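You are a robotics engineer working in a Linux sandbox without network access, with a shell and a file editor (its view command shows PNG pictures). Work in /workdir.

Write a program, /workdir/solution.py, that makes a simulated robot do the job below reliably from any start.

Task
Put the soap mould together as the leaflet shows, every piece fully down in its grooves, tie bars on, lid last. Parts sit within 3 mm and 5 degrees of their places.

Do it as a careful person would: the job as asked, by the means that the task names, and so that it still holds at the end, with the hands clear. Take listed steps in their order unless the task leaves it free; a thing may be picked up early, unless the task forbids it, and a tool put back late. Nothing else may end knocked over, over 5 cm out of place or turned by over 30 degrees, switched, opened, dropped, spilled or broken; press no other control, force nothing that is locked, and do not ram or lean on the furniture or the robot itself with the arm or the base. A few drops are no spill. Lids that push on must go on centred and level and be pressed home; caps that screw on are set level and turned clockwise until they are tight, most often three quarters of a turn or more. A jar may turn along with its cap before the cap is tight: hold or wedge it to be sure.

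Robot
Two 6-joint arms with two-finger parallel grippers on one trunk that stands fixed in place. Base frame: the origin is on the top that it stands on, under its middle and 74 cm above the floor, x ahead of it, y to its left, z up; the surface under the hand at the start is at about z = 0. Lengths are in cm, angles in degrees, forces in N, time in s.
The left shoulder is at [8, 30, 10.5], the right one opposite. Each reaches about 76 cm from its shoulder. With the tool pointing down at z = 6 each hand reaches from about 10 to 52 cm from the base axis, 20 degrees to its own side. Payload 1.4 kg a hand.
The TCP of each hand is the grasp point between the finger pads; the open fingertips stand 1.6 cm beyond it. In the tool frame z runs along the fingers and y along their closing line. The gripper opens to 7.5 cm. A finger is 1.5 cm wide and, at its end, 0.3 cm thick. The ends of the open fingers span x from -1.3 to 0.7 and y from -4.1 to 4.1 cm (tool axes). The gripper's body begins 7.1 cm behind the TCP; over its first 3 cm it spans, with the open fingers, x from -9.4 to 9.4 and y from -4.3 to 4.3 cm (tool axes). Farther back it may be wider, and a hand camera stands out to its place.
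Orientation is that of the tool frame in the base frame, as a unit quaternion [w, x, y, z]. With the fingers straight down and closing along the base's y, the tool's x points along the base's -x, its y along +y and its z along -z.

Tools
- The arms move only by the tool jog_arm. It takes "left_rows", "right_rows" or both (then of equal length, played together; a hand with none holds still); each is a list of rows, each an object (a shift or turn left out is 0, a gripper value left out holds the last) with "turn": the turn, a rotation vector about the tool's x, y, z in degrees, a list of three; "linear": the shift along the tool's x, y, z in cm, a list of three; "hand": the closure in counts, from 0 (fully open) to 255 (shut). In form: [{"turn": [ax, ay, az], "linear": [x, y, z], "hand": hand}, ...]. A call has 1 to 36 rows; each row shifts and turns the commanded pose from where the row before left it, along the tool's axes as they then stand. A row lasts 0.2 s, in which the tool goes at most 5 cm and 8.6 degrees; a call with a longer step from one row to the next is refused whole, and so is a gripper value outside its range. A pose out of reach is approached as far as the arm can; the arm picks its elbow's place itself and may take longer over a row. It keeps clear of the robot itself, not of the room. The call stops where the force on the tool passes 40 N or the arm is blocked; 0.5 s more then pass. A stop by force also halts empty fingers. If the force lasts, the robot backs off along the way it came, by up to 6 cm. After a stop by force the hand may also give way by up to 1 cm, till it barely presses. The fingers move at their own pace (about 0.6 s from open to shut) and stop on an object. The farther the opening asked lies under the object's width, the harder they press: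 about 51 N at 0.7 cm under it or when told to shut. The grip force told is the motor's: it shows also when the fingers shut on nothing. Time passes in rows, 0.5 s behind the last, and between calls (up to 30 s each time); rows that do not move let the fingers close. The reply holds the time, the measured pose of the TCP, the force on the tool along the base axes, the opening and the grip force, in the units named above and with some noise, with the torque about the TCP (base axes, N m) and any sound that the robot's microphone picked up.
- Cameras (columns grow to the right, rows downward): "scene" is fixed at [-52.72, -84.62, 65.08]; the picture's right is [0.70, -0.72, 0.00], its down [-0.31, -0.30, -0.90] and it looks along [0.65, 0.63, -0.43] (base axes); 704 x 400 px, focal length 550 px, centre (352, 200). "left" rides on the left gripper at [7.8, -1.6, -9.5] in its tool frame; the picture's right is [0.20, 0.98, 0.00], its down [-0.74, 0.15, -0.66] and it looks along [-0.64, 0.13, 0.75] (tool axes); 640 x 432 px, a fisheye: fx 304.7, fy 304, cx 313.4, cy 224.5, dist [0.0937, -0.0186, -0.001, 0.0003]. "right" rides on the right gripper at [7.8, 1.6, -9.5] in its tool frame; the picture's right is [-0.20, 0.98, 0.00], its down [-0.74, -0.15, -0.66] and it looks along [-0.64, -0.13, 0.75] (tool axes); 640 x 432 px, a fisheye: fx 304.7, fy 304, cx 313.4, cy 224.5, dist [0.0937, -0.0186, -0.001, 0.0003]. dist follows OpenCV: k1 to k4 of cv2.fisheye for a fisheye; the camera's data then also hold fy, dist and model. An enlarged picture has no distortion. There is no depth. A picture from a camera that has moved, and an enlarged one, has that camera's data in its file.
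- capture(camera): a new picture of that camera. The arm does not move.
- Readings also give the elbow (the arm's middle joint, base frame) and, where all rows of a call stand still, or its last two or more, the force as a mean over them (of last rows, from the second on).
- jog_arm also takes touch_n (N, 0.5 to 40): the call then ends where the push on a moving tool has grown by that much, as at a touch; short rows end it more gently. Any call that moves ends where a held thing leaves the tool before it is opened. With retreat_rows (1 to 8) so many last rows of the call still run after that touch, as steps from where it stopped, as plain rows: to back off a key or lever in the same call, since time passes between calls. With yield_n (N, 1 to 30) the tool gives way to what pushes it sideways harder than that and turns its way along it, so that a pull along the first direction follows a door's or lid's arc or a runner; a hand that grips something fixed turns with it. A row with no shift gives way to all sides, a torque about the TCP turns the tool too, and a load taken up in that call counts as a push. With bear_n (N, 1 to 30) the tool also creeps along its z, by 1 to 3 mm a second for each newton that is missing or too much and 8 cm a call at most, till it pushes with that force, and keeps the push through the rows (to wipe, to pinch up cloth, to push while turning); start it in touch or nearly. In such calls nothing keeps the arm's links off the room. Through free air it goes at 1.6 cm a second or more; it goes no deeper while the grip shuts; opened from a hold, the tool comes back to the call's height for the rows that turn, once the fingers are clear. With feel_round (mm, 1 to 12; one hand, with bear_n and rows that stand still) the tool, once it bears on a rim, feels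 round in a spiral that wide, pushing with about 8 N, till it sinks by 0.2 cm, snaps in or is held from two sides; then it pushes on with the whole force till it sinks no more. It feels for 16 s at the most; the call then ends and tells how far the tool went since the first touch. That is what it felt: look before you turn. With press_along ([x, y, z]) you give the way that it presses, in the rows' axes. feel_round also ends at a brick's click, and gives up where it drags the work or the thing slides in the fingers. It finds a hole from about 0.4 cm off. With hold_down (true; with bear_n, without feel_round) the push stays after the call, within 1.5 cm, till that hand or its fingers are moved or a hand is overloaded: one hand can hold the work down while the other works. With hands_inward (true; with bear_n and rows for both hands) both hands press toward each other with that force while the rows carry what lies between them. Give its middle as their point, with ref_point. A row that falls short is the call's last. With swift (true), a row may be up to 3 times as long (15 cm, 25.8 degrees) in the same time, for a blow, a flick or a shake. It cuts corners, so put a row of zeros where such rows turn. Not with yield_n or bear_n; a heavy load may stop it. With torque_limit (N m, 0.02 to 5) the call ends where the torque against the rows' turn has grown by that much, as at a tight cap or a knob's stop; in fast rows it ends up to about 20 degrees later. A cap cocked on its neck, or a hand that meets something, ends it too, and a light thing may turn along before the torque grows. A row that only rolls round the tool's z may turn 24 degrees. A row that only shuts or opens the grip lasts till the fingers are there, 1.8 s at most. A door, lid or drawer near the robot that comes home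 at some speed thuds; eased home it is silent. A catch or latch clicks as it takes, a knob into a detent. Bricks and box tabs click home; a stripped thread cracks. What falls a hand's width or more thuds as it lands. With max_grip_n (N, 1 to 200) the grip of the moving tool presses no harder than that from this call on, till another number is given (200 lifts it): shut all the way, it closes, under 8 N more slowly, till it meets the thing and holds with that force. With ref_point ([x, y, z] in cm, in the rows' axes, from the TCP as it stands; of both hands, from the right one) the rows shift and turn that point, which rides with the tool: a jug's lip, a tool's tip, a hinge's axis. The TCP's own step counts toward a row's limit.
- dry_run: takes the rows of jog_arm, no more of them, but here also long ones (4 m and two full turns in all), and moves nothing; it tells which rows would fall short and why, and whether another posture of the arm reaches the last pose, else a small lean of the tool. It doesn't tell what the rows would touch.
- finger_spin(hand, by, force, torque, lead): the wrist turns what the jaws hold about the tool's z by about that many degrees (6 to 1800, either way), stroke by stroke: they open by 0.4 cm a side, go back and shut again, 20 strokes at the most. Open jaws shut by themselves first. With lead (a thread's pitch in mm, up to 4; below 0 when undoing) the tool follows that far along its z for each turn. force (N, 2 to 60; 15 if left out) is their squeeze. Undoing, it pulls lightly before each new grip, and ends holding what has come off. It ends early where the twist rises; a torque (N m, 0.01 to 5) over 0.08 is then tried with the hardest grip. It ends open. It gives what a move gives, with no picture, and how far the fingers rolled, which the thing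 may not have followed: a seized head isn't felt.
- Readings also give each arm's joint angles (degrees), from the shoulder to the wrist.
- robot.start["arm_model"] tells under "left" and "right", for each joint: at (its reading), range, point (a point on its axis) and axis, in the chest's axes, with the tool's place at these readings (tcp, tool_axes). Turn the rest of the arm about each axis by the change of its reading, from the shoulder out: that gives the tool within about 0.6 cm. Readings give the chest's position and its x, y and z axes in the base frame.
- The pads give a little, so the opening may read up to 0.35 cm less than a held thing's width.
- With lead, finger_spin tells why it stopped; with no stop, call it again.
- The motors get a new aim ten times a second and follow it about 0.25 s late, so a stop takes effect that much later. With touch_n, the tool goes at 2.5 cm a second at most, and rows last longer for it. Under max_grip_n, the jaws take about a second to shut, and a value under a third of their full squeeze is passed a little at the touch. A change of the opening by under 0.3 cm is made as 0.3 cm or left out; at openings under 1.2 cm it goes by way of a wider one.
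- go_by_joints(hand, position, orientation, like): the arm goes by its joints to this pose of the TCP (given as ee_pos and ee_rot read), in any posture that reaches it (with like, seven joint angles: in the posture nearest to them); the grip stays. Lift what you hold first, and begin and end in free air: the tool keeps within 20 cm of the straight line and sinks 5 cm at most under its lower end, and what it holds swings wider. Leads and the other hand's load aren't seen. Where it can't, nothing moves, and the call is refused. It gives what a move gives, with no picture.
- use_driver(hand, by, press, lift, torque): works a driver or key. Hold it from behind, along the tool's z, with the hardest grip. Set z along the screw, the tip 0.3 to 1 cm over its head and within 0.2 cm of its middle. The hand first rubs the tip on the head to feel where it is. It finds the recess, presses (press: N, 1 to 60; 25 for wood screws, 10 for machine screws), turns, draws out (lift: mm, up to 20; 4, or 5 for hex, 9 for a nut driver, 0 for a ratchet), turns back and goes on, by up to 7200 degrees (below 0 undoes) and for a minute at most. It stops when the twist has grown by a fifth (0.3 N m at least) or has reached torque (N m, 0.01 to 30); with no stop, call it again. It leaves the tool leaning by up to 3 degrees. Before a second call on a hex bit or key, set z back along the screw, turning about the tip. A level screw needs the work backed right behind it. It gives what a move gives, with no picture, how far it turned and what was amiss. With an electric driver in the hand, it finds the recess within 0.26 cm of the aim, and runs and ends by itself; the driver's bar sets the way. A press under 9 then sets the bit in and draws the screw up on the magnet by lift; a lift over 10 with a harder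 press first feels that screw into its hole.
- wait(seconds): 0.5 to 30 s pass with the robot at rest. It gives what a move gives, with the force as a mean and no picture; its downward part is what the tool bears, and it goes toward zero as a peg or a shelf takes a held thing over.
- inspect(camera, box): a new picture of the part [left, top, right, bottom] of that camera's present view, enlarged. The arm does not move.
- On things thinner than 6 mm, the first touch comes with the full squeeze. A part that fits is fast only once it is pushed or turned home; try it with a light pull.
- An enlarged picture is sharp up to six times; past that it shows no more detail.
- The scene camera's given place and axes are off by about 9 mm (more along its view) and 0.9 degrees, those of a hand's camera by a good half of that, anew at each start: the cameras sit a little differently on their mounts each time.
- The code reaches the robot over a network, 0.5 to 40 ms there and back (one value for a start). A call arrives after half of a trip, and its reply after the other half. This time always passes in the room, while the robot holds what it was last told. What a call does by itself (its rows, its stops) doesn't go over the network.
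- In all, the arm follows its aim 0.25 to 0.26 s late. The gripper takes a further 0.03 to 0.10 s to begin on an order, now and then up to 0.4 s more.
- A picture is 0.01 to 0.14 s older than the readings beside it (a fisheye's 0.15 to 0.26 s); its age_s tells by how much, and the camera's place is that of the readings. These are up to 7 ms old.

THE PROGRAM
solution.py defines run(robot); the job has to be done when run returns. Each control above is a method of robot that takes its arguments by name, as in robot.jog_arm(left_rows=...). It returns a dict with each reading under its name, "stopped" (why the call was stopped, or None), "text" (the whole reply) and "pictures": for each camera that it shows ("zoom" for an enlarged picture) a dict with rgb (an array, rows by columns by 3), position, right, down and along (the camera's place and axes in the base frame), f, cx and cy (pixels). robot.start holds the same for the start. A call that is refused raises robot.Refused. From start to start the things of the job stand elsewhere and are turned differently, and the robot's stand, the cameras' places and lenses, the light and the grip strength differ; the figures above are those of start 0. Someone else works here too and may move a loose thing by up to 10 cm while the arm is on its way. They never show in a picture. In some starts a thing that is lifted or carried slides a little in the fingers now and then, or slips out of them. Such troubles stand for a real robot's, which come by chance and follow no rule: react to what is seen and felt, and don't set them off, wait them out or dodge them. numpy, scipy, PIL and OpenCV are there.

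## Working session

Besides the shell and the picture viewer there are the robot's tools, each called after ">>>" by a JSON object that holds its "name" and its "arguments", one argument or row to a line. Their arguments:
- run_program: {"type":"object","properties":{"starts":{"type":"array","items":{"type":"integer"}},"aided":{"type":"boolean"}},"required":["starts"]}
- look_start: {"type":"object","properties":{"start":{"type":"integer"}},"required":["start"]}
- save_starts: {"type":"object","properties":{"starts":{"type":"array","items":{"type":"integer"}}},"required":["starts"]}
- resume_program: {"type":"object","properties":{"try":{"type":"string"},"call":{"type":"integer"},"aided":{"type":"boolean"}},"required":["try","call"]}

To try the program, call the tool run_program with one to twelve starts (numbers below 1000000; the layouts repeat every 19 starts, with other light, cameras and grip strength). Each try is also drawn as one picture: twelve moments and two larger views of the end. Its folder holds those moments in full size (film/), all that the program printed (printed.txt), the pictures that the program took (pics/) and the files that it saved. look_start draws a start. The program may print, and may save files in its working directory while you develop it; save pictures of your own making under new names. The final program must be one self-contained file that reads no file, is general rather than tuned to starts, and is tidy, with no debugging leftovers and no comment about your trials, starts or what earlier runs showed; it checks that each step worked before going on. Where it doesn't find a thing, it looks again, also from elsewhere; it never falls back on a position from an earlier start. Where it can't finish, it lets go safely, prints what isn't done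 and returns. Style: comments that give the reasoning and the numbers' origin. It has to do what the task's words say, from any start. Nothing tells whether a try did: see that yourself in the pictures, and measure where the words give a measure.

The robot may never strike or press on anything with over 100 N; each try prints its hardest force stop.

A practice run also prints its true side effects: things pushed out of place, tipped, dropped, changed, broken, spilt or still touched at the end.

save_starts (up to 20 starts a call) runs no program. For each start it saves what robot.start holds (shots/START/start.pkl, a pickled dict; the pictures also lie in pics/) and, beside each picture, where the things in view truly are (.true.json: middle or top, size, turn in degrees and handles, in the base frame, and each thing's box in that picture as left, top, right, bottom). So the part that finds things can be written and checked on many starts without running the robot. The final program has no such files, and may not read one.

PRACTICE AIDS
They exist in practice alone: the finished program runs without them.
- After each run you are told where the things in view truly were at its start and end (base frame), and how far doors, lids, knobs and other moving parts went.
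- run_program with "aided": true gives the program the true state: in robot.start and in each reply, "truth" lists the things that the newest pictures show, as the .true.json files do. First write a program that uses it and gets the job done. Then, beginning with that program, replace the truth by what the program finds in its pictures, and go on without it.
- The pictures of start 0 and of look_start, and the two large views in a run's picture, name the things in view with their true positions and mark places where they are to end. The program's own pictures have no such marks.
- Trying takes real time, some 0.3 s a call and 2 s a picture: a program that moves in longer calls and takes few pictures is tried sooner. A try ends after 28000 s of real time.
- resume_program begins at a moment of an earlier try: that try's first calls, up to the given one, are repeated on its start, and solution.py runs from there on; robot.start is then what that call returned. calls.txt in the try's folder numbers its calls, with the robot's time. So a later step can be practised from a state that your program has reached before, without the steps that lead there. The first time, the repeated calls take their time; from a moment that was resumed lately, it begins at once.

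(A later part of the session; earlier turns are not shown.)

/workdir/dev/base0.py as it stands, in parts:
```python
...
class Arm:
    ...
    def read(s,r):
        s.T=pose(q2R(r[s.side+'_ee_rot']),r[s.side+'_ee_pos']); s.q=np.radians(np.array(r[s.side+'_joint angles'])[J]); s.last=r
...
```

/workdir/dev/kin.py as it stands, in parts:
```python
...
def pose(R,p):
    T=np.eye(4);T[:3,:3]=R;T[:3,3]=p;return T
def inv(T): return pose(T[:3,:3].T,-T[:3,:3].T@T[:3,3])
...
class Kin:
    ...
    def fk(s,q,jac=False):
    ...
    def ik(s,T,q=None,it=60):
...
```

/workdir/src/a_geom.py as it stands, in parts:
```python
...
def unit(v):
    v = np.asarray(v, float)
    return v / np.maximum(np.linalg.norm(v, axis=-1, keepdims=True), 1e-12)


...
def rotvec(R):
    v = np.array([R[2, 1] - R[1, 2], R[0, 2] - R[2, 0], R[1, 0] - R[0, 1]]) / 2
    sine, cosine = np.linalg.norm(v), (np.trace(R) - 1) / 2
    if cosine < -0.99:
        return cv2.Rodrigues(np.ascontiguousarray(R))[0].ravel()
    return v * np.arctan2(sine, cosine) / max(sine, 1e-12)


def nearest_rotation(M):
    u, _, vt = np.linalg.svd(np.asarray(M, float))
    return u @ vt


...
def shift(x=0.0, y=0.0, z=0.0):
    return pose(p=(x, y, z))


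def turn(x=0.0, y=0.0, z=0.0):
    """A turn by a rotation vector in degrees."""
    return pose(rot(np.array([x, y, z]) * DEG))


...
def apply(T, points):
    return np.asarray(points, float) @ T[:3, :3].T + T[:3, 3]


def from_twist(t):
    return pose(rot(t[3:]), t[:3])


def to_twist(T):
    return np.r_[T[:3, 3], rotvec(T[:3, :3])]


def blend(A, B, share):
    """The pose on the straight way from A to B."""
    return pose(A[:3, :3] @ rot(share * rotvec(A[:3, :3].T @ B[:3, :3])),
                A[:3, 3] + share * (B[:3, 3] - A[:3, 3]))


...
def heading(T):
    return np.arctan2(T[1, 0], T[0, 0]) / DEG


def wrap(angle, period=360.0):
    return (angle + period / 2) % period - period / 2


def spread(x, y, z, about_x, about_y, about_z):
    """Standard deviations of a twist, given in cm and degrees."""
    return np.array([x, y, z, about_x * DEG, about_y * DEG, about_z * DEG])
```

```bash
cd /workdir && ls runs/006_start13/pics | grep png | tail -22; cat mont.py; python3 - <<'E'
import cv2,glob,numpy as np
f=sorted(glob.glob('/workdir/runs/006_start13/pics/*.png'))[-16:-8]
print(f)
ims=[cv2.imread(x) for x in f]
a=np.hstack([ims[0],ims[4]]); b=np.hstack([ims[1][:520],ims[5][:520]]) if ims[1].shape[1]==640 else None
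print([i.shape for i in ims])
cv2.imwrite('pics/m.png',np.vstack([a,b]))
E
```

```text
173_zoom.png
176_zoom.png
178_zoom.png
180_zoom.png
182_zoom.png
185_zoom.png
189_right.png
190_zoom.png
192_right.png
193_zoom.png
196_right.png
197_zoom.png
199_right.png
200_zoom.png
205_left.png
206_zoom.png
209_left.png
210_zoom.png
212_left.png
213_zoom.png
215_left.png
216_zoom.png
import sys,cv2,numpy as np
# usage: mont.py out cols files...
out=sys.argv[1]; cols=int(sys.argv[2]); fs=sys.argv[3:]
ims=[cv2.imread(f) for f in fs]
h=max(i.shape[0] for i in ims); w=max(i.shape[1] for i in ims)
L=[]
for f,i in zip(fs,ims):
    c=np.zeros((h,w,3),np.uint8); c[:i.shape[0],:i.shape[1]]=i
    cv2.putText(c,f.split('/')[-1][:-4],(3,14),0,0.5,(0,255,255),1); L.append(c)
while len(L)%cols: L.append(np.zeros((h,w,3),np.uint8))
cv2.imwrite(out,np.vstack([np.hstack(L[r:r+cols]) for r in range(0,len(L),cols)]))
['/workdir/runs/006_start13/pics/189_right.png', '/workdir/runs/006_start13/pics/190_zoom.png', '/workdir/runs/006_start13/pics/192_right.png', '/workdir/runs/006_start13/pics/193_zoom.png', '/workdir/runs/006_start13/pics/196_right.png', '/workdir/runs/006_start13/pics/197_zoom.png', '/workdir/runs/006_start13/pics/199_right.png', '/workdir/runs/006_start13/pics/200_zoom.png']
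[(432, 640, 3), (640, 640, 3), (432, 640, 3), (640, 640, 3), (432, 640, 3), (640, 640, 3), (432, 640, 3), (640, 640, 3)]
```

View /workdir/pics/m.png

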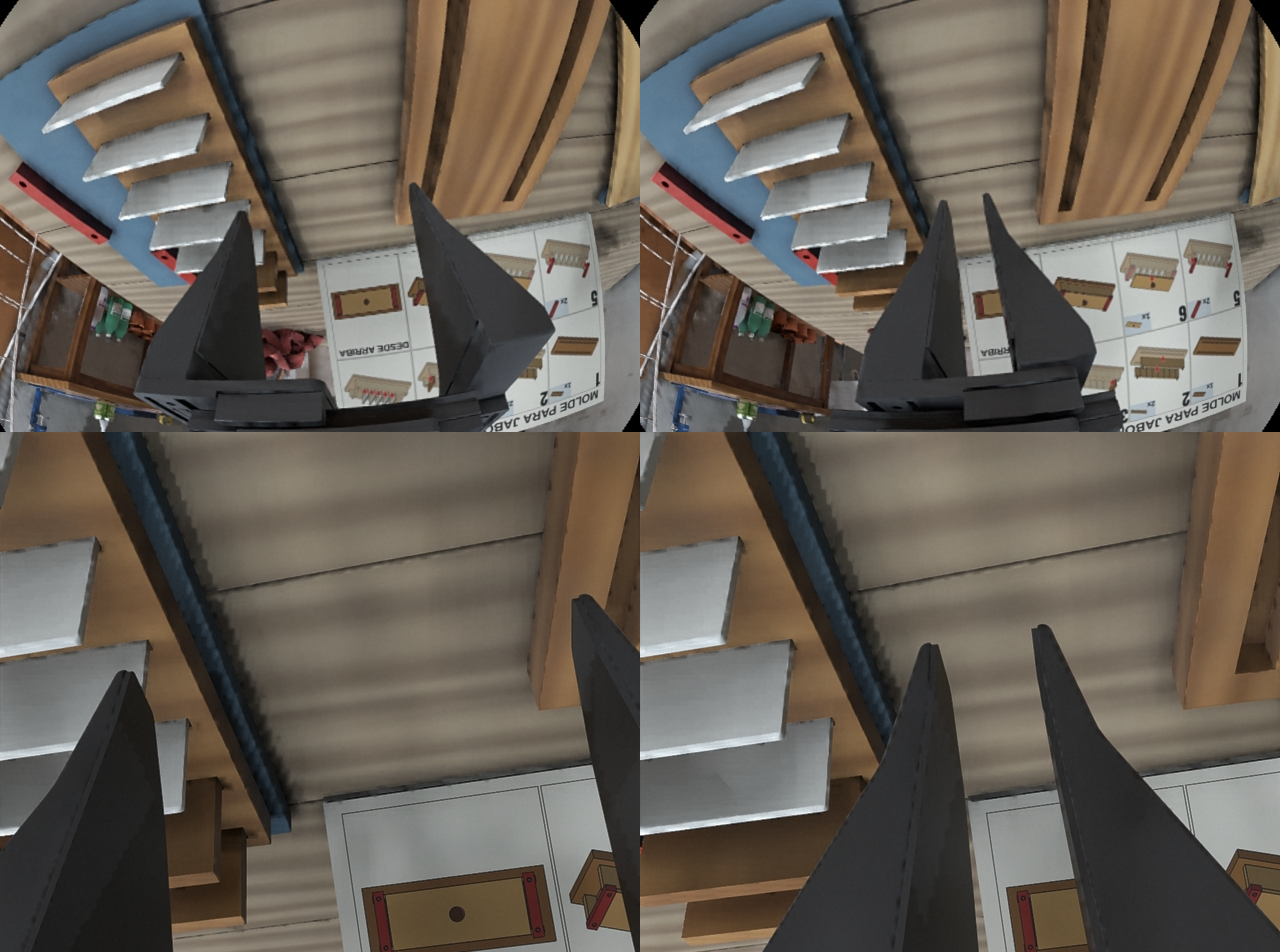

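```bash
cd /workdir/dev && cat > lag.py <<'E'
from lib import *
import kin
from scipy.spatial.transform import Rotation as Rot
def q2R(q): return Rot.from_quat([q[1],q[2],q[3],q[0]]).as_matrix()
def pts(k,q):
    T=np.eye(4);A=[];P=[]
    for i in range(6):
        A.append(T[:3,:3]@k.ax[i]);P.append(T[:3,:3]@k.pt[i]+T[:3,3])
        R=rot(k.ax[i]*(q[i]-k.at[i])); T=T@pose(R,k.pt[i]-R@k.pt[i])
    return np.array(A),np.array(P),T@k.T0
for run in ('006_start13','006_start14'):
    L=pickle.load(open(f'../runs/{run}/log.pkl','rb')); st=L[0][2]
    for side in ('right','left'):
        k=kin.Kin(st,side); cmd=pose(q2R(st[side+'_ee_rot']),st[side+'_ee_pos']); qp=np.radians(np.array(st[side+'_joint angles'])[kin.J])
        rows=[];fe=[]
        for n,a,r in L[1:]:
            if n!='jog_arm' or side+'_rows' not in a: continue
            for w in a[side+'_rows']: cmd=cmd@pose(rot(np.array(w.get('turn',[0,0,0]))*DEG),w.get('linear',[0,0,0]))
            q=np.radians(np.array(r[side+'_joint angles'])[kin.J]); T=pose(q2R(r[side+'_ee_rot']),r[side+'_ee_pos'])
            fe.append(to_twist(inv(k.fk(q))@T))
            qc=k.ik(cmd,q)[0]; qr=k.ik(T,q)[0]
            A,P,T=pts(k,q)
            ms=[((P[1]+P[2])/2,1.3,1),((P[2]+P[3])/2,1.0,2),(P[3],.45,3),(P[4],.4,4),(apply(T,[-3.5,0,-9]),.7,5)]
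            tau=np.array([sum(np.cross(p-P[j],[0,0,-9.81*m])@A[j]/100 for p,m,l in ms if l>=j) for j in range(6)])
            qb=k.ik(blend(cmd,k.fk(qp),0.1),q)[0]
            if np.abs(qr-qp).max()>0.03: rows.append(np.r_[(qc-qr)/DEG,tau,np.tanh((qc-qb)/(.1*DEG)),qr])
            qp=qr
        rows=np.array(rows); fe=np.array(fe)
        print(run,side,len(rows),'fk err',fe[:,:3].mean(0),fe[:,:3].std(0),fe[:,3:].std(0)/DEG)
        for j in range(6):
            X=np.c_[np.ones(len(rows)),rows[:,6+j],rows[:,12+j]]; x=np.linalg.solve(X.T@X+np.diag([.01,.01,.01]),X.T@rows[:,j])
            print('   j',j,'a,b,f',x,'res',(rows[:,j]-X@x).std().round(2),'raw',rows[:,j].mean().round(2),rows[:,j].std().round(2),'tau',rows[:,6+j].mean().round(2),rows[:,6+j].std().round(2))
print(st['arm_model']['right'])
print(L[5][2]['text'])
E
python3 lag.py
```

```text
006_start13 right 39 fk err [ 0.011  0.004 -0.011] [0.018 0.021 0.019] [0.049 0.055 0.057]
   j 0 a,b,f [-0.039  0.     0.221] res 0.13 raw -0.02 0.25 tau 0.0 0.0
   j 1 a,b,f [ 0.21  -0.01   0.572] res 0.26 raw 0.2 0.61 tau 7.05 1.8
   j 2 a,b,f [ 0.651 -0.197  0.45 ] res 0.28 raw -0.46 0.53 tau 5.36 0.13
   j 3 a,b,f [ 0.259 -0.097  0.241] res 0.18 raw 0.31 0.27 tau 0.31 0.13
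   j 4 a,b,f [-0.064  0.384  0.34 ] res 0.18 raw -0.06 0.34 tau -0.01 0.07
   j 5 a,b,f [-0.07  -0.747  0.276] res 0.17 raw -0.1 0.32 tau -0.0 0.01
006_start13 left 32 fk err [-0.002  0.007 -0.019] [0.022 0.019 0.022] [0.071 0.061 0.058]
   j 0 a,b,f [-0.128  0.     0.17 ] res 0.23 raw -0.12 0.28 tau 0.0 0.0
   j 1 a,b,f [-0.398  0.102  0.428] res 0.28 raw 0.33 0.6 tau 6.55 1.72
   j 2 a,b,f [-3.595  0.614  0.401] res 0.38 raw -0.4 0.57 tau 5.26 0.16
   j 3 a,b,f [ 0.332 -0.491  0.159] res 0.28 raw 0.25 0.34 tau 0.24 0.17
   j 4 a,b,f [0.06  0.293 0.253] res 0.19 raw 0.06 0.3 tau -0.01 0.07
   j 5 a,b,f [0.078 0.254 0.342] res 0.22 raw 0.1 0.4 tau 0.0 0.01
006_start14 right 39 fk err [-0.002  0.008  0.   ] [0.022 0.02  0.02 ] [0.067 0.07  0.062]
   j 0 a,b,f [-0.022  0.     0.217] res 0.13 raw -0.01 0.25 tau 0.0 0.0
   j 1 a,b,f [-0.325  0.057  0.554] res 0.15 raw 0.13 0.6 tau 7.05 2.04
   j 2 a,b,f [-5.522  0.963  0.486] res 0.31 raw -0.43 0.58 tau 5.35 0.13
   j 3 a,b,f [ 0.447 -0.822  0.323] res 0.27 raw 0.29 0.42 tau 0.31 0.13
   j 4 a,b,f [ 0.031 -0.075  0.292] res 0.17 raw 0.04 0.31 tau -0.01 0.07
   j 5 a,b,f [ 0.037 -0.369  0.296] res 0.17 raw 0.0 0.34 tau -0.0 0.01
006_start14 left 32 fk err [-0.001  0.    -0.003] [0.017 0.023 0.016] [0.058 0.051 0.05 ]
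   j 0 a,b,f [-0.126  0.     0.203] res 0.14 raw -0.1 0.24 tau 0.0 0.0
   j 1 a,b,f [-0.108  0.015  0.451] res 0.3 raw 0.01 0.54 tau 6.38 1.62
   j 2 a,b,f [ 1.203 -0.254  0.341] res 0.35 raw -0.16 0.48 tau 5.28 0.17
   j 3 a,b,f [-0.023  0.275  0.355] res 0.24 raw 0.12 0.41 tau 0.26 0.18
   j 4 a,b,f [-0.003  0.241  0.389] res 0.19 raw -0.04 0.41 tau -0.02 0.07
   j 5 a,b,f [-0.136 -0.092  0.333] res 0.17 raw -0.15 0.37 tau 0.0 0.01
{'at': [0.51, 26.22, 0.0, 73.54, 81.83, 89.63, 0.42], 'range': [[-148.0, 173.0], [-88.0, 118.0], [0.0, 0.0], [2.0, 175.0], [-88.0, 88.0], [2.0, 178.0], [-118.0, 118.0]], 'point': [[6.0, -30.0, -4.09], [8.0, -29.98, 0.0], [8.0, -29.98, 0.0], [19.66, -29.88, 23.69], [44.83, -29.65, 25.45], [48.57, -29.62, 17.94], [44.52, -29.63, 14.52]], 'axis': [[0.0, 0.0, 1.0], [-0.0089, 1.0, 0.0], [0.0, 0.0, 0.0], [-0.0089, 1.0, 0.0], [-0.0089, 1.0, 0.0], [-0.9996, -0.0089, 0.0278], [-0.0278, 0.0062, -0.9996]], 'slides': [False, False, False, False, False, False, False], 'tcp': [39.76, -29.56, 1.55], 'tool_axes': [[-0.9996, -0.0016, 0.0278], [-0.0014, 1.0, 0.0062], [-0.0278, 0.0062, -0.9996]]}
3.06 times; it has an f, cx and cy of its own
```

```bash
cd /workdir && mkdir -p old && cp -r src old/src_v0 && cp dev/lib.py old/ && python3 - <<'E'
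s=open('src/a_geom.py').read()
s=s.replace('''import cv2
import numpy as np
''','''import cv2
import numpy as np
from scipy.linalg import block_diag
''')
s=s.replace('''def blend(A, B, share):''','''def carry(T):
    """Converts a twist in the axes of T into a twist in the axes that T is given in."""
    R = T[:3, :3]
    return np.block([[R, np.cross(T[:3, 3], R.T).T], [np.zeros((3, 3)), R]])


def blend(A, B, share):''')
open('src/a_geom.py','w').write(s)
E
cat > src/b_shapes.py <<'E'
# ---------------------------------------------------------------- the parts
# Sizes in cm, measured on enlarged pictures of the kit. Every part has its origin in the middle
# of its underside, x along its length, y through its thickness and z up.

BASE_SIZE = (37.0, 15.0, 2.6)
SIDE_SIZE = (33.0, 1.4, 7.3)
END_SIZE = (9.6, 1.0, 6.0)
DIVIDER_SIZE = (9.6, 0.4, 5.45)
TIE_SIZE = (12.8, 2.2, 1.5)
LID_SIZE = (27.8, 11.3, 1.0)
PLAY = 0.1  # every groove and slot is this much wider and longer than its part
GROOVE_Y, GROOVE_FLOOR = 4.95, 1.4
SLOT_DEPTH, SLOT_PITCH, END_X = 0.6, 4.414, 13.535
PIN_X, PIN_WIDTH, PIN_TOP = 15.3, 0.8, 9.2
KNOB_WIDTH, KNOB_TOP = 2.7, 4.0
BOARD_TOP, HOLDER_TOP = 1.4, 3.0  # the two blue boards, and the wooden holders on them

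# Colours of upward faces as the hand cameras show them; only their differences are used.
PAINT = dict(table=(125, 112, 94), beech=(165, 112, 62), pine=(190, 155, 98), white=(205, 205, 205),
             red=(160, 55, 55), blue=(70, 98, 125), walnut=(85, 48, 38), grip=(45, 45, 47))
WALL, NOOK = -0.35, -1.0  # log brightness of an upright face, and of a face inside a groove


def taper(low, high, z, paint, nooks=()):
    """A piece between two rectangles (x limits, y limits) at the heights z. nooks names its
    faces inside grooves: 0 to 5 for -x, +x, -y, +y, -z, +z."""
    corners = [[[(sorted(r[0])[i], sorted(r[1])[j], h) for r, h in zip((low, high), z)]
                for j in (0, 1)] for i in (0, 1)]
    shade = np.array([WALL, WALL, WALL, WALL, NOOK, 0.0]) * (paint != 'grip')
    shade[list(nooks)] = NOOK
    return np.array(corners, float), np.log(PAINT[paint]) + shade[:, None]


def block(x, y, z, paint, nooks=()):
    return taper((x, y), (x, y), z, paint, nooks)


def around(middle, width):
    return middle - width / 2, middle + width / 2


class Shape:
    """A part as a union of six-faced pieces, with points along its outer edges. Round details
    are given as rough pieces (lumps), which hide things but have no edges to fit."""

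    def __init__(self, pieces, lumps=(), bevel=0.03):
        corners = np.array([p[0] for p in [*pieces, *lumps]])
        self.tones = np.array([p[1] for p in [*pieces, *lumps]])
        self.solid, self.bevel = len(pieces), bevel
        self.bounds = np.array([corners.reshape(-1, 3).min(0), corners.reshape(-1, 3).max(0)])
        faces = np.concatenate([np.moveaxis(corners, 1 + axis, 1) for axis in range(3)], 1)
        middles = faces.mean((2, 3))
        self.normals = unit(np.cross(faces[:, :, 1, 1] - faces[:, :, 0, 0], faces[:, :, 1, 0] - faces[:, :, 0, 1]))
        self.normals *= np.sign((self.normals * (middles - middles.mean(1, keepdims=True))).sum(2, keepdims=True))
        self.offsets = (self.normals * middles).sum(2)
        planes = np.rint(200 * np.dstack([self.normals, self.offsets])).astype(int).reshape(-1, 4)
        self.planes = np.unique(planes, axis=0, return_inverse=True)[1].reshape(-1, 6)

        rows = [np.zeros((0, 13))]
        for piece, normals in zip(corners[:self.solid], self.normals):
            for a, b, c in ((0, 1, 2), (1, 2, 0), (2, 0, 1)):
                for i, j in ((0, 0), (0, 1), (1, 0), (1, 1)):
                    start, end = piece.transpose(a, b, c, 3)[:, i, j]
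                    along, n1, n2 = unit(end - start), normals[2 * b + i], normals[2 * c + j]
                    p = start + np.arange(0.08, np.linalg.norm(end - start) - 0.079, 0.08)[:, None] * along
                    # A piece's edge is an edge of the part where its three other quadrants are empty.
                    p = p[np.all([self.distance(p + 0.01 * d, self.solid) > 0 for d in (n1 + n2, n1 - n2, n2 - n1)], 0)]
                    rows.append(np.c_[p, np.tile(np.r_[along, n1, n2, len(rows)], (len(p), 1))])
        rows = np.vstack(rows)
        self.points, self.along, self.face1, self.face2 = (rows[:, k:k + 3] for k in (0, 3, 6, 9))
        self.edge = rows[:, 12].astype(int)

    def distance(self, points, pieces=None):
        """How far points lie outside the part at least; below 0 inside."""
        return (np.tensordot(points, self.normals[:pieces], (1, 2)) - self.offsets[:pieces]).max(2).min(1)

    def cast(self, origin, rays):
        """For rays from one point: the distance to the part, the piece and the face that they meet."""
        reach = np.full(len(rays), np.inf)
        piece, face = np.zeros(len(rays), int), np.zeros(len(rays), int)
        t = (self.bounds - origin)[:, None] / np.where(rays == 0, 1e-12, rays)
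        near = np.flatnonzero(np.maximum(t.min(0).max(1), 0) <= t.max(0).min(1))
        if len(near):
            rate = np.tensordot(self.normals.swapaxes(0, 1), rays[near], (2, 1))
            t = (self.offsets - self.normals @ origin).T[:, :, None] / np.where(rate == 0, 1e-12, rate)
            enter, leave = np.where(rate < 0, t, -np.inf), np.where(rate < 0, np.inf, t).min(0)
            first = enter.max(0)
            first[(first > leave) | (first < 0)] = np.inf
            k, n = first.argmin(0), np.arange(len(near))
            reach[near], piece[near], face[near] = first[k, n], k, enter[:, k, n].argmax(0)
        return reach, piece, face


def plain(size, paint, lumps=(), bevel=0.03):
    return Shape([block(around(0, size[0]), around(0, size[1]), (0, size[2]), paint)], lumps, bevel)


def base_shape():
    length, width, height = BASE_SIZE
    rise, half = (GROOVE_FLOOR, height), (SIDE_SIZE[0] + PLAY) / 2
    inner, outer = around(GROOVE_Y, SIDE_SIZE[1] + PLAY)
    return Shape([block(around(0, length), around(0, width), (0, GROOVE_FLOOR), 'beech', [5]),
                  block((-half, half), (-inner, inner), rise, 'beech', [2, 3]),
                  block((-half, half), (outer, width / 2), rise, 'beech', [2]),
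                  block((-half, half), (-outer, -width / 2), rise, 'beech', [3]),
                  block((half, length / 2), around(0, width), rise, 'beech', [0]),
                  block((-half, -length / 2), around(0, width), rise, 'beech', [1])])


def side_shape():
    """Its slots face -y."""
    length, thick, height = SIDE_SIZE
    slots = [around(-END_X, END_SIZE[1] + PLAY),
             *[around(k * SLOT_PITCH, DIVIDER_SIZE[1] + PLAY) for k in range(-2, 3)],
             around(END_X, END_SIZE[1] + PLAY)]
    teeth = np.r_[-length / 2, np.ravel(slots), length / 2].reshape(-1, 2)
    back = SLOT_DEPTH - thick / 2
    pieces = [block(around(0, length), (back, thick / 2), (0, height), 'pine', [2])]
    pieces += [block(x, (-thick / 2, back), (0, height), 'pine', [f for f in (0, 1) if abs(x[f]) < length / 2])
               for x in teeth]
    pins = [block(around(x, PIN_WIDTH), around(0, PIN_WIDTH), (height, PIN_TOP), 'beech') for x in (-PIN_X, PIN_X)]
    return Shape(pieces, pins)


def lid_shape():
    knob = block(around(0, KNOB_WIDTH), around(0, KNOB_WIDTH), (LID_SIZE[2], KNOB_TOP), 'walnut')
    return plain(LID_SIZE, 'pine', [knob], 0.1)


def rack_shape():
    """The board with the slotted block that the dividers and end boards stand in."""
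    return Shape([block(around(0, 35), around(0, 23), (0, BOARD_TOP), 'blue'),
                  block(around(0.25, 31.5), around(5, 11.6), (BOARD_TOP, HOLDER_TOP), 'beech')], bevel=0.1)


def stand_shape():
    """The board with the two holders that the sides stand in."""
    holders = [block(around(x, 3), (2.45, 11.8), (BOARD_TOP, HOLDER_TOP), 'beech') for x in (-11.1, 11.1)]
    return Shape([block(around(0, 35), around(0, 25), (0, BOARD_TOP), 'blue'), *holders], bevel=0.1)


# Sections through a finger in the tool's axes: z, the limits in x, and the thickness.
FINGER = [(-5.0, (-8.0, 0.7), 2.3), (-1.0, (-3.5, 0.7), 0.8), (1.6, (-0.8, 0.7), 0.3)]


def finger_shape(sign):
    """The finger on this side of y, with its pad at y = 0; the lump is its carriage."""
    pieces = [taper((a[1], (0, sign * a[2])), (b[1], (0, sign * b[2])), (a[0], b[0]), 'grip')
              for a, b in zip(FINGER, FINGER[1:])]
    return Shape(pieces, [block((-9.4, 1.5), (0, sign * 2.6), (-7.1, FINGER[0][0]), 'grip')], 0.05)


def palm_shape():
    return Shape([], [block((-9.4, 2.5), (-6.5, 6.5), (-9.0, -6.5), 'grip')])


E
cat > src/c_vision.py <<'E'
# ---------------------------------------------------------------- pictures and their edges

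class Picture:
    """One picture with its lens."""

    def __init__(self, data):
        self.f = np.array([data['f'], data.get('fy', data['f'])])
        self.centre = np.array([data['cx'], data['cy']]) - (0.5 if 'dist' in data else 0.1)
        self.bend = np.r_[np.asarray(data['dist'])[::-1], 1.0] if data.get('model') == 'fisheye' else None
        self.rgb = np.ascontiguousarray(data['rgb'])
        self.size = np.array(self.rgb.shape[1::-1])
        self.smooth = cv2.GaussianBlur(self.rgb.astype(np.float32), (0, 0), 0.7)

    def project(self, p):
        """Pixels of points in the camera's frame."""
        if self.bend is None:
            return p[..., :2] / np.maximum(p[..., 2:], 1e-3) * self.f + self.centre
        radius = np.hypot(p[..., 0], p[..., 1]) + 1e-12
        angle = np.arctan2(radius, p[..., 2])
        angle = angle * np.polyval(self.bend, np.minimum(angle, 1.4) ** 2)
        return p[..., :2] * (angle / radius)[..., None] * self.f + self.centre

    def rays(self, pixels):
        flat = (pixels - self.centre) / self.f
        if self.bend is None:
            return unit(np.concatenate([flat, np.ones_like(flat[..., :1])], -1))
        radius = angle = np.linalg.norm(flat, axis=-1, keepdims=True) + 1e-12
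        for _ in range(6):
            angle = radius / np.polyval(self.bend, angle ** 2)
        return np.concatenate([flat / radius * np.sin(angle), np.cos(angle)], -1)

    def shows(self, pixels, border=4):
        inside = ((pixels > border) & (pixels < self.size - 1 - border)).all(-1)
        if self.bend is not None:  # the fisheye's corners are black beyond this radius
            inside &= np.linalg.norm(pixels - self.centre, axis=-1) < 345 - border
        return inside

    def colours(self, pixels):
        return cv2.remap(self.smooth, pixels.astype(np.float32), None, cv2.INTER_LINEAR,
                         borderMode=cv2.BORDER_REPLICATE)


# Brightness, and two hues that count more: shadows change the first and hardly the others.
CONTRAST = np.array([[1 / 3, 1 / 3, 1 / 3], [1.5, -1.5, 0], [0, 1.5, -1.5]])
PLANES = 1000  # more than any shape has; a surface's label is its thing's number times this, plus its plane


def trace(things, poses, eye, rays):
    """What rays from the eye meet first: distance, the surface's label (0: table, -1: lump) and colour."""
    reach = np.where(rays[:, 2] < -1e-6, -eye[2] / np.minimum(rays[:, 2], -1e-6), 1e4)
    label, tone = np.zeros(len(rays), int), np.tile(np.log(PAINT['table']), (len(rays), 1))
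    for k, (thing, where) in enumerate(zip(things, poses)):
        shape, R = thing.shape, where[:3, :3]
        t, piece, face = shape.cast((eye - where[:3, 3]) @ R, rays @ R)
        hit = t < reach
        piece, face = piece[hit], face[hit]
        reach[hit], tone[hit] = t[hit], shape.tones[piece, face]
        label[hit] = np.where(piece < shape.solid, (k + 1) * PLANES + shape.planes[piece, face], -1)
    return reach, label, tone


class Edges:
    """Points on the edges that a picture should show, with the evidence for an edge at each pixel
    along their normals. Things that are not traced only hide others."""

    def __init__(self, picture, camera, things, poses, traced, reach, spacing):
        self.picture, self.reach = picture, reach
        rows = np.vstack([np.zeros((0, 8))] + [self.outline(thing.shape, k, inv(camera) @ poses[k], spacing)
                                               for k, thing in enumerate(things) if thing in traced])
        self.owner, self.edge, self.local = rows[:, 0].astype(int), rows[:, 1].astype(int), rows[:, 2:5]
        seen, turned = self.in_camera(camera, poses)
        self.pixel = picture.project(seen)
        tangent = unit(picture.project(seen + 0.01 * np.einsum('nij,nj->ni', turned, rows[:, 5:])) - self.pixel)
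        self.normal = tangent[:, ::-1] * [1, -1]

        # Keep edges that nothing hides and that have a plain surface on either hand:
        # a neighbour within 2.5 pixels would pull the measurement aside.
        probes = self.pixel + np.array([-2.5, -0.4, 0.4, 2.5])[:, None, None] * self.normal
        rays = np.vstack([picture.rays(probes).reshape(-1, 3), unit(seen)]) @ camera[:3, :3].T
        far, label, tone = (a.reshape(5, len(seen), *a.shape[1:]) for a in trace(things, poses, camera[:3, 3], rays))
        rounding = 2 * np.array([t.shape.bevel for t in things])[self.owner] + 0.12
        self.step = (tone[3] - tone[0]) @ CONTRAST.T
        keep = far[4] > np.linalg.norm(seen, axis=1) - rounding
        keep &= (label[:4] >= 0).all(0) & (label[0] != label[3]) & (np.linalg.norm(self.step, axis=1) > 0.15)
        keep &= ((label[1:3] == label[0]) | (label[1:3] == label[3])).all(0)
        for name in ('owner', 'edge', 'local', 'pixel', 'normal', 'step'):
            setattr(self, name, getattr(self, name)[keep])
        self.measure()

    def outline(self, shape, index, in_camera, spacing):
        """Edge points of one thing, evenly spaced in the picture."""
        sight = inv(in_camera)[:3, 3] - shape.points
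        front1, front2 = (sight * shape.face1).sum(1) > 0, (sight * shape.face2).sum(1) > 0
        k = np.flatnonzero(front1 | front2)
        seen = apply(in_camera, shape.points[k])
        pixel = self.picture.project(seen)
        inside = self.picture.shows(pixel) & (seen[:, 2] > 1)
        k, pixel = k[inside], pixel[inside]
        steps = np.minimum(np.linalg.norm(np.diff(pixel, axis=0, prepend=pixel[:1]), axis=1), spacing)
        k = k[np.diff(np.cumsum(steps) // spacing, prepend=0) > 0]
        # Edges are rounded: an outline lies where the line of sight grazes the rounding.
        corner = shape.face1[k] + shape.face2[k]
        graze = unit(np.cross(sight[k], shape.along[k]))
        graze *= np.sign((graze * corner).sum(1, keepdims=True))
        out = np.where((front1 & front2)[k, None], unit(corner), graze)
        return np.c_[np.full(len(k), index), shape.edge[k], shape.points[k] + shape.bevel * (out - corner), shape.along[k]]

    def measure(self):
        """Scores each place along the normals by how well the colours change the expected way."""
        count, reach = len(self.pixel), self.reach
        self.score, self.peaks = np.zeros((count, 2 * reach + 1)), np.full((count, 2 * reach + 1), np.inf)
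        if not count:
            return
        across = np.arange(-reach - 2, reach + 3)[:, None] * self.normal[:, None]
        tangent = (self.normal[:, ::-1] * [1, -1])[:, None]
        strip = np.mean([self.picture.colours(self.pixel[:, None] + across + s * tangent) for s in (-1.5, 0, 1.5)], 0)
        level = cv2.blur(strip, (5, 1)) + 8.0
        slope = strip[:, 2:] - strip[:, :-2]
        change = (slope / level[:, 1:-1]) @ CONTRAST.T
        size = np.linalg.norm(change, axis=2) + 1e-9
        agreement = (change * unit(self.step)[:, None]).sum(2) / size
        strength = size * np.clip(agreement + 0.3, 0, 1)
        self.score = (strength ** 2 / (strength ** 2 + 0.12 ** 2))[:, 1:-1]
        # The edge's place is where the plain (not the relative) change peaks: that has no bias to the dark.
        plain_size = np.linalg.norm((slope / level.mean(1, keepdims=True)) @ CONTRAST.T, axis=2)
        before, here, after = plain_size[:, :-2], plain_size[:, 1:-1], plain_size[:, 2:]
        peak = (here > before) & (here >= after) & (self.score > 0.15)
        fraction = 0.5 * (after - before) / np.maximum(2 * here - before - after, 1e-9)
        self.peaks = np.where(peak, np.arange(-reach, reach + 1) + fraction, np.inf)

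    def in_camera(self, camera, poses):
        """The points in the camera's frame, and the rotations of their things into it."""
        T = (inv(camera) @ np.array(poses))[self.owner]
        return np.einsum('nij,nj->ni', T[:, :3, :3], self.local) + T[:, :3, 3], T[:, :3, :3]

    def offsets(self, camera, poses):
        """How far the points have moved along their normals, and the slope of that by the twists
        of the camera and of each thing."""
        seen, turned = self.in_camera(camera, poses)
        pixel = self.picture.project(seen)
        slope = np.stack([((self.picture.project(seen + 1e-4 * e) - pixel) * self.normal).sum(1)
                          for e in np.eye(3)], 1) / 1e-4
        by_twist = np.zeros((len(seen), len(poses) + 1, 6))
        by_twist[:, 0] = -np.c_[slope, np.cross(seen, slope)]
        own = np.einsum('ni,nij->nj', slope, turned)
        by_twist[np.arange(len(seen)), self.owner + 1] = np.c_[own, np.cross(self.local, own)]
        return ((pixel - self.pixel) * self.normal).sum(1), by_twist.reshape(len(seen), 6 * len(poses) + 6)

    def match(self, moved, width):
        """Distance to the likeliest edge near each point, and that match's weight."""
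        miss = self.peaks - moved[:, None]
        weight = self.score * np.maximum(0, 1 - (miss / width) ** 2) ** 2
        best, n = weight.argmax(1), np.arange(len(moved))
        return np.where(weight[n, best] > 0, miss[n, best], 0), weight[n, best]


E
cat > src/d_world.py <<'E'
# ---------------------------------------------------------------- what is known of the scene
# The arms truly lie degrees away from their readings, while the grooves leave half a millimetre.
# So one Kalman filter holds the errors of the arms and cameras together with the poses of all
# things, and every picture improves all of them.

class World:
    def __init__(self):
        self.state, self.cover, self.things = np.zeros(0), np.zeros((0, 0)), []

    def reserve(self, doubt):
        """Adds unknown numbers with these standard deviations, and tells where they stand."""
        self.state = np.r_[self.state, np.zeros(len(doubt))]
        self.cover = block_diag(self.cover, np.diag(np.square(doubt)))
        return slice(len(self.state) - len(doubt), len(self.state))

    def loosen(self, at, doubt, keep=1.0):
        """Keeps this share of what is known of some numbers, and adds new doubt."""
        self.state[at] *= keep
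        self.cover[at] *= keep
        self.cover[:, at] *= keep
        self.cover[at, at] += np.diag(np.square(doubt))

    def known(self):
        return [thing for thing in self.things if thing.rest is not None]


class Thing:
    """A shape that lies on the table (parent None) or rides on a hand or on another thing."""

    def __init__(self, world, name, shape=None):
        self.world, self.name, self.shape = world, name, shape
        self.at, self.parent, self.rest = world.reserve(np.zeros(6)), None, None
        if shape is not None:
            world.things.append(self)

    def put(self, parent, local, doubt):
        """Starts afresh from this pose on the parent; doubt is in the thing's own axes."""
        self.parent, self.rest = parent, local
        self.world.loosen(self.at, doubt, keep=0)

    def loosen(self, doubt):
        self.world.loosen(self.at, doubt)

    @property
    def local(self):
        return self.rest @ from_twist(self.world.state[self.at])

    @property
    def pose(self):
        return self.local if self.parent is None else self.parent.pose @ self.local

    def slope(self):
        """How the pose's twist depends on the filter's numbers."""
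        slope = np.zeros((6, len(self.world.state)))
        if self.parent is not None:
            slope = carry(inv(self.local)) @ self.parent.slope()
        slope[:, self.at] += np.eye(6)
        return slope


class Fit:
    """Changes the world's numbers till the edges of the traced things lie on those in the pictures,
    all of which one camera took from one place. It has to end with accept or with undo."""

    def __init__(self, world, camera, pictures, traced):
        self.world, self.camera, self.pictures, self.traced = world, camera, pictures, traced
        self.things, self.before = world.known(), world.state.copy()
        # The free directions, scaled so that each has a doubt of one.
        slope = np.vstack([camera.slope()] + [t.slope() * (t in traced) for t in self.things])
        sizes, axes = np.linalg.eigh(slope @ world.cover @ slope.T)
        sizes, axes = np.sqrt(sizes[sizes > 1e-10]), axes[:, sizes > 1e-10]
        self.to_twists, self.to_state = axes * sizes, world.cover @ slope.T @ axes / sizes
        self.step = np.zeros(len(sizes))

    def move(self, step):
        self.step = self.step + step
        self.world.state = self.before + self.to_state @ self.step

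    def poses(self):
        return self.camera.pose, [thing.pose for thing in self.things]

    def search(self, scale=1.0, tries=1500):
        """A wide search in the first picture: poses are drawn from the doubts, and drawn again
        round the best of them, while the evidence is blurred less and less."""
        camera, poses = self.poses()
        reach = 60
        edges = Edges(self.pictures[0], camera, self.things, poses, self.traced, reach, 12.0)
        if len(edges.pixel) < 10:
            return self
        slope = edges.offsets(camera, poses)[1] @ self.to_twists
        _, sizes, axes = np.linalg.svd(slope / np.sqrt(len(slope)), full_matrices=False)
        widest = scale * np.linalg.norm(sizes)
        if widest < 1.5:  # the refining reaches that far by itself
            return self
        axes = axes[:9]
        slope, start = slope @ axes.T, axes @ self.step
        random, rows = np.random.default_rng(0), np.arange(len(slope))[:, None]
        mean, cover = np.zeros(len(axes)), np.eye(len(axes)) * scale ** 2
        for blur in np.geomspace(np.clip(widest / 2.5, 1.5, 10), 1.0, 8):
            offsets = np.arange(-int(2.5 * blur), int(2.5 * blur) + 1)
            padded = np.pad(edges.score, ((0, 0), (len(offsets) // 2 + 1,) * 2))
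            score = np.max([padded[:, i:i + 2 * reach + 3] * np.exp(-0.5 * (o / blur) ** 2)
                            for i, o in enumerate(offsets)], 0)
            steps = mean + random.standard_normal((tries, len(mean))) @ np.linalg.cholesky(cover).T
            at = np.clip(np.rint(slope @ steps.T) + reach + 1, 0, 2 * reach + 2).astype(int)
            total = 60 * score[rows, at].mean(0) - 0.1 * np.square((steps + start) / scale).sum(1)
            best = steps[np.argsort(-total)[:tries // 20]]
            mean, cover = best.mean(0), 0.8 * np.cov(best.T) + 0.2 * cover
        self.move(mean @ axes)
        return self

    def refine(self, widths=(6.0, 3.0, 1.8)):
        """Gauss-Newton steps towards the nearest edges; far ones lose their say as the width shrinks."""
        zooms = [np.sqrt(p.f[0] / self.pictures[0].f[0]) for p in self.pictures]
        for width in widths:
            camera, poses = self.poses()
            self.edges = [Edges(p, camera, self.things, poses, self.traced, int(width * z + 3), 6.0 * z)
                          for p, z in zip(self.pictures, zooms)]
            for _ in range(4):
                camera, poses = self.poses()
                self.information, pull, self.found = np.eye(len(self.step)), -self.step, []
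                for edges, zoom in zip(self.edges, zooms):
                    moved, slope = edges.offsets(camera, poses)
                    slope = slope @ self.to_twists
                    miss, weight = edges.match(moved, width * zoom)
                    self.found.append((miss, weight))
                    # Points on one edge share its error, so a long edge counts less than its length.
                    _, group, sizes = np.unique(edges.owner * PLANES + edges.edge, return_inverse=True,
                                                return_counts=True)
                    weight = weight / (1 + sizes[group] / 8) / (0.2 * width * zoom) ** 2
                    self.information += slope.T @ (weight[:, None] * slope)
                    pull = pull + slope.T @ (weight * miss)
                self.move(np.linalg.solve(self.information, pull))
        return self

    def support(self, *things):
        """The share of these things' expected edge points that was found, and how many were expected."""
        wanted = [k for k, thing in enumerate(self.things) if not things or thing in things]
        weights = np.concatenate([w[np.isin(e.owner, wanted)] for e, (_, w) in zip(self.edges, self.found)])
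        return ((weights > 0.12).mean() if len(weights) else 0.0), len(weights)

    def accept(self):
        gain = np.eye(len(self.step)) - np.linalg.inv(self.information)
        cover = self.world.cover - self.to_state @ gain @ self.to_state.T
        self.world.cover = (cover + cover.T) / 2

    def undo(self):
        self.world.state = self.before.copy()


E
python3 - <<'E'
import pickle
L=pickle.load(open('/workdir/runs/006_start13/log.pkl','rb'))
for n,a,r in L[:8]: print(n,list(a.keys()),[k for k in r.keys()])
print(L[3][2]['text'])
E
```

```text
start [] ['stopped', 'text', 'clock', 'left_ee_pos', 'left_ee_rot', 'left_wrist_force', 'left_torque', 'left_width', 'left_finger_force', 'left_joint angles', 'left_elbow', 'right_ee_pos', 'right_ee_rot', 'right_wrist_force', 'right_torque', 'right_width', 'right_finger_force', 'right_joint angles', 'right_elbow', 'chest position', 'chest axes', 'truth', 'pictures', 'arm_model']
jog_arm ['left_rows'] ['stopped', 'text', 'clock', 'left_ee_pos', 'left_ee_rot', 'left_wrist_force', 'left_mean force', 'left_torque', 'left_width', 'left_finger_force', 'left_joint angles', 'left_elbow', 'right_ee_pos', 'right_ee_rot', 'right_wrist_force', 'right_mean force', 'right_torque', 'right_width', 'right_finger_force', 'right_joint angles', 'right_elbow', "left joints allow a turn about the tool's z of", 'chest position', 'chest axes', 'truth', 'pictures']
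jog_arm ['right_rows'] ['stopped', 'text', 'clock', 'left_ee_pos', 'left_ee_rot', 'left_wrist_force', 'left_mean force', 'left_torque', 'left_width', 'left_finger_force', 'left_joint angles', 'left_elbow', 'right_ee_pos', 'right_ee_rot', 'right_wrist_force', 'right_mean force', 'right_torque', 'right_width', 'right_finger_force', 'right_joint angles', 'right_elbow', "right joints allow a turn about the tool's z of", 'chest position', 'chest axes', 'truth', 'pictures']
jog_arm ['right_rows'] ['stopped', 'text', 'clock', 'left_ee_pos', 'left_ee_rot', 'left_wrist_force', 'left_mean force', 'left_torque', 'left_width', 'left_finger_force', 'left_joint angles', 'left_elbow', 'right_ee_pos', 'right_ee_rot', 'right_wrist_force', 'right_mean force', 'right_torque', 'right_width', 'right_finger_force', 'right_joint angles', 'right_elbow', "right joints allow a turn about the tool's z of", 'chest position', 'chest axes', 'truth', 'pictures']
capture ['camera'] ['stopped', 'text', 'taken', 'truth', 'pictures']
inspect ['camera', 'box'] ['stopped', 'text', '3.11 times; it has an f, cx and cy of its own', 'truth', 'pictures']
jog_arm ['right_rows'] ['stopped', 'text', 'clock', 'left_ee_pos', 'left_ee_rot', 'left_wrist_force', 'left_mean force', 'left_torque', 'left_width', 'left_finger_force', 'left_joint angles', 'left_elbow', 'right_ee_pos', 'right_ee_rot', 'right_wrist_force', 'right_mean force', 'right_torque', 'right_width', 'right_finger_force', 'right_joint angles', 'right_elbow', "right joints allow a turn about the tool's z of", 'chest position', 'chest axes', 'truth', 'pictures']
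capture ['camera'] ['stopped', 'text', 'taken', 'truth', 'pictures']
clock: 7.5
left_ee_pos: [38.01, 29.84, 17.92]
left_ee_rot: [0.17, -0.001, 0.985, -0.001]
left_wrist_force: [0.8, 0.2, 0.5]
left_mean force: [1.14, -0.11, 0.71]
left_torque: [0.01, 0.03, -0.01]
left_width: 7.51
left_finger_force: 0.0
left_joint angles: [0.2, 3.1, 0.0, 88.9, 68.4, 89.9, 0.3]
left_elbow: [9.4, 29.99, 36.89]
right_ee_pos: [38.37, -21.53, 12.49]
right_ee_rot: [-0.017, 0.709, -0.705, 0.011]
right_wrist_force: [0.0, -0.4, -0.5]
right_mean force: [-0.06, -0.51, 0.16]
right_torque: [0.03, -0.01, -0.04]
right_width: 7.51
right_finger_force: 0.0
right_joint angles: [21.9, 14.5, 0.0, 88.2, 75.0, 90.4, -68.5]
right_elbow: [14.0, -26.79, 36.1]
right joints allow a turn about the tool's z of: [200.0, -40.0]
chest position: [0.01, -0.01, 10.49]
chest axes: [[1.0, 0.0, 0.0], [0.0, 1.0, 0.0], [0.0, 0.0, 1.0]]
```

```bash
cd /workdir && cat > src/e_hand.py <<'E'
# ---------------------------------------------------------------- the arms

JOINTS = [0, 1, 3, 4, 5, 6]  # of the seven readings the third never moves
FRICTION = np.array([0.2, 0.5, 0.42, 0.27, 0.32, 0.32]) * DEG  # how far a moving joint trails its command
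FULL_OPENING = 7.5
# Sizes of the arm's errors: the joints' zeros, their sag for each N m, the seat of the whole arm,
# and a slack of the tool that changes from move to move.
SLACK = spread(0.07, 0.07, 0.07, 0.17, 0.17, 0.17)
ARM_DOUBT = np.r_[np.full(6, 1.8 * DEG), np.array([0.1, 0.15, 0.15, 0.7, 0.7, 0.5]) * DEG,
                  spread(0.7, 0.4, 0.4, 0.5, 0.9, 0.5), SLACK]
FINGERS, PALM = (finger_shape(-1), finger_shape(1)), palm_shape()


def read_pose(position, quaternion):
    w, vector = quaternion[0], np.array(quaternion[1:], float)
    return pose(rot(2 * np.arctan2(np.linalg.norm(vector), w) * unit(vector)), position)


def camera_pose(data):
    return pose(nearest_rotation(np.array([data['right'], data['down'], data['along']]).T), data['position'])


class Hand:
    """One arm. Its poses are true ones: the readings with the learned errors added."""

    def __init__(self, world, robot, side):
        self.world, self.robot, self.side = world, robot, side
        model, chest = robot.start['arm_model'][side], np.array(robot.start['chest position'])
        self.home, self.points = np.array(model['at'])[JOINTS] * DEG, np.array(model['point'])[JOINTS] + chest
        self.axes, self.limits = unit(np.array(model['axis'])[JOINTS]), np.array(model['range'])[JOINTS].T * DEG
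        self.home_tool = pose(nearest_rotation(np.array(model['tool_axes']).T), model['tcp'] + chest)
        self.foot = shift(*self.points[0])
        self.at = world.reserve(ARM_DOUBT)
        self.slack = slice(self.at.stop - 6, self.at.stop)

        self.reading = read_pose(robot.start[side + '_ee_pos'], robot.start[side + '_ee_rot'])
        self.command, self.joints = self.reading, self.home
        self.trail, self.bias = np.zeros(6), np.zeros(6)
        self.camera = Thing(world, side + ' camera')
        self.camera.put(self, inv(self.reading) @ camera_pose(robot.start['pictures'][side]),
                        spread(0.35, 0.35, 0.45, 0.5, 0.5, 0.5))
        self.fingers = [Thing(world, side + ' finger', shape) for shape in FINGERS]
        self.palm = Thing(world, side + ' palm', PALM)
        self.palm.put(self, np.eye(4), np.zeros(6))
        self.read(robot.start)

    # ---- geometry

    def chain(self, joints):
        """The tool's pose at these joint angles, and the joints' axes and points."""
        R, p, axes, points = np.eye(3), np.zeros(3), [], []
        for axis, point, angle in zip(self.axes, self.points, joints - self.home):
            axes.append(R @ axis)
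            points.append(R @ point + p)
            R = R @ rot(axis * angle)
            p = points[-1] - R @ point
        return pose(R, p) @ self.home_tool, np.array(axes), np.array(points)

    def loads(self, joints):
        """The torques of the arm's weight (N m), from rough masses of its links."""
        tool, axes, points = self.chain(joints)
        middles = np.array([points[0], points[1:3].mean(0), points[2:4].mean(0), points[3], points[4],
                            apply(tool, (-3.5, 0, -9))])
        weights = np.array([0, 13, 10, 4.5, 4, 7])[:, None] * -UP / 100
        return np.array([np.cross(middles[j:] - points[j], weights[j:]).sum(0) @ axes[j] for j in range(6)])

    def inverse(self, goal, joints, limits):
        """Joint angles for a pose of the bare model, and by how much they miss it (cm; 3 degrees count as one)."""
        scale = np.array([1, 1, 1, 20, 20, 20])
        for _ in range(40):
            tool, axes, points = self.chain(joints)
            miss = scale * np.r_[goal[:3, 3] - tool[:3, 3], rotvec(goal[:3, :3] @ tool[:3, :3].T)]
            slope = scale[:, None] * np.c_[np.cross(axes, tool[:3, 3] - points), axes].T
            pinned = np.where(joints <= limits[0], miss @ slope < 0, (joints >= limits[1]) & (miss @ slope > 0))
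            slope[:, pinned] = 0
            step = np.linalg.solve(slope.T @ slope + 0.1 * np.eye(6), miss @ slope)
            joints = np.clip(joints + step / max(1, np.abs(step).max() / 0.4), *limits)
            if np.abs(step).max() < 1e-4:
                break
        return joints, np.linalg.norm(miss)

    def errors(self):
        zeros, sag, seat, slack = self.world.state[self.at].reshape(4, 6)
        return zeros, sag, self.foot @ from_twist(seat) @ inv(self.foot), from_twist(slack)

    @property
    def pose(self):
        zeros, sag, seat, slack = self.errors()
        return seat @ self.chain(self.joints + zeros + sag * self.load)[0] @ slack

    def slope(self):
        zeros, sag = self.errors()[:2]
        tool, axes, points = self.chain(self.joints + zeros + sag * self.load)
        by_joint = np.c_[np.cross(axes, tool[:3, 3] - points) @ tool[:3, :3], axes @ tool[:3, :3]].T
        slope = np.zeros((6, len(self.world.state)))
        slope[:, self.at] = np.c_[by_joint, by_joint * self.load, carry(inv(tool) @ self.foot), np.eye(6)]
        return slope

    def solve(self, goal, near=None, margin=0.7):
        """The joint readings that bring the tool to a true pose, and by how much they miss it."""
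        zeros, sag, seat, slack = self.errors()
        if near is None:
            out = goal[:3, 3] - self.points[0]
            bearing = np.arctan2(out[1], out[0])
            near = np.r_[bearing, self.home[1:5], np.clip(wrap(bearing / DEG - heading(goal) + 180), -110, 110) * DEG]
        limits = self.limits + np.array([[margin], [-margin]]) * DEG
        for _ in range(2):
            error = zeros + sag * self.loads(near)
            joints, miss = self.inverse(inv(seat) @ goal @ inv(slack), near + error, limits + error)
            near = joints - error
        return near, miss

    # ---- readings

    def place(self, reading):
        """Takes in a new reading of the tool. The farther it has moved, the less of its slack is known."""
        distance, angle = gap(self.reading, reading)
        keep = np.exp(-0.005 - distance / 20 - angle / 40)
        self.world.loosen(self.slack, SLACK * np.sqrt(1 - keep ** 2), keep)
        self.reading, self.joints = reading, self.inverse(reading, self.joints, self.limits + [[-1], [1]])[0]
        self.load = self.loads(self.joints)

    def read(self, reply):
        self.joints = np.array(reply[self.side + '_joint angles'])[JOINTS] * DEG
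        self.place(read_pose(reply[self.side + '_ee_pos'], reply[self.side + '_ee_rot']))
        self.opening, self.squeeze = reply[self.side + '_width'], reply[self.side + '_finger_force']
        self.force = np.array(reply[self.side + '_wrist_force'])
        for sign, finger in zip((-1, 1), self.fingers):
            finger.put(self, shift(y=sign * self.opening / 2), spread(0.02, 0.02, 0.02, 0, 0, 0))

    def capture(self):
        data = self.robot.capture(camera=self.side)['pictures'][self.side]
        self.place(camera_pose(data) @ inv(self.camera.rest))
        return Picture(data)

    def enlarge(self, picture, spot, size):
        """An enlarged picture of size cm round a point, or None if the camera doesn't show that."""
        seen = apply(inv(self.camera.pose), spot)
        pixel = picture.project(seen)
        if seen[2] < 1 or not picture.shows(pixel, 15):
            return None
        half = np.clip(picture.f[0] * size / 2 / np.linalg.norm(seen), 50, 110)
        middle = np.clip(pixel, half, picture.size - half)
        box = [int(v) for v in np.r_[middle - half, middle + half]]
        return Picture(self.robot.inspect(camera=self.side, box=box)['pictures']['zoom'])


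E
cat > dev/lib.py <<'E'
import glob,pickle,sys,os,json,time
for f in sorted(glob.glob('/workdir/src/[a-y]_*.py')): exec(compile(open(f).read(),f,'exec'))
exec(open('/workdir/dev/tools.py').read())
def montage(ims,cols,out='/workdir/pics/m.png'):
    h=max(i.shape[0] for i in ims); w=max(i.shape[1] for i in ims); L=[]
    for i in ims:
        c=np.zeros((h,w,3),np.uint8); c[:i.shape[0],:i.shape[1]]=i; L.append(c)
    while len(L)%cols: L.append(np.zeros((h,w,3),np.uint8))
    cv2.imwrite(out,np.vstack([np.hstack(L[r:r+cols]) for r in range(0,len(L),cols)]))
class Fake:
    def __init__(s,start): s.start=start
E
cat > dev/tools.py <<'E'
np.set_printoptions(precision=2,suppress=True,linewidth=200)
def overlay(fit,i=0,scale=2):
    e=fit.edges[i]; miss,w=fit.found[i]
    im=cv2.resize(np.ascontiguousarray(e.picture.rgb[...,::-1]),None,fx=scale,fy=scale,interpolation=cv2.INTER_CUBIC)
    px=e.picture.project(e.in_camera(*fit.poses())[0])
    for p,m,ww in zip(px,miss,w):
        c=(0,255,0) if ww>0.12 else (0,0,255)
        cv2.circle(im,tuple(np.round(((p+.5)*scale-.5)*16).astype(int).tolist()),16+(scale>1.5)*4,c,-1,cv2.LINE_AA,4)
    return im
def truth_pose(o):
    n=o['name']; yaw=o['yaw']+(90 if n in('divider','end board','tie bar') or 'board' in n else 0)
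    return shift(o['centre'][0],o['centre'][1],o['foot_top_z'][0])@turn(z=yaw)
def tw(T):
    t=to_twist(T); t[3:]/=DEG; return t
E
cat > dev/fing.py <<'E'
from lib import *
# look at the finger silhouettes against the model
L=pickle.load(open('../runs/006_start13/log.pkl','rb'))
w=World(); H={s:Hand(w,Fake(L[0][2]),s) for s in ('left','right')}
ims=[]
for i,(n,a,r) in enumerate(L):
    if n=='jog_arm':
        for h in H.values(): h.read(r)
    if n=='capture' and i>186 and a['camera']=='right':
        h=H[a['camera']]; d=r['pictures'][a['camera']]; h.place(camera_pose(d)@inv(h.camera.rest))
        f=Fit(w,h.camera,[Picture(d)],h.fingers).search().refine((10,6,4)); print(h.opening,f.support(),tw(inv(h.camera.rest)@h.camera.local))
        ims.append(overlay(f)[300:,200:1150]); f.undo()
montage([ims[0],ims[2]],1)
E
cd dev && python3 fing.py
```

```text
Traceback (most recent call last):
  File "/workdir/dev/fing.py", line 13, in <module>
    montage([ims[0],ims[2]],1)
             ~~~^^^
IndexError: list index out of range
```

```bash
cd /workdir/dev && sed -i 's/i>186/i>len(L)-26/' fing.py && python3 fing.py
```

```text
3.7 (np.float64(0.8217821782178217), 101) [-0.17 -0.31 -0.2   1.15 -1.67  0.9 ]
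1.59 (np.float64(0.826530612244898), 98) [-0.57 -0.35 -0.2   0.9   0.1  -0.43]
0.41 (np.float64(0.9104477611940298), 67) [-0.59 -0.35 -0.61  0.68  0.08 -0.44]
```

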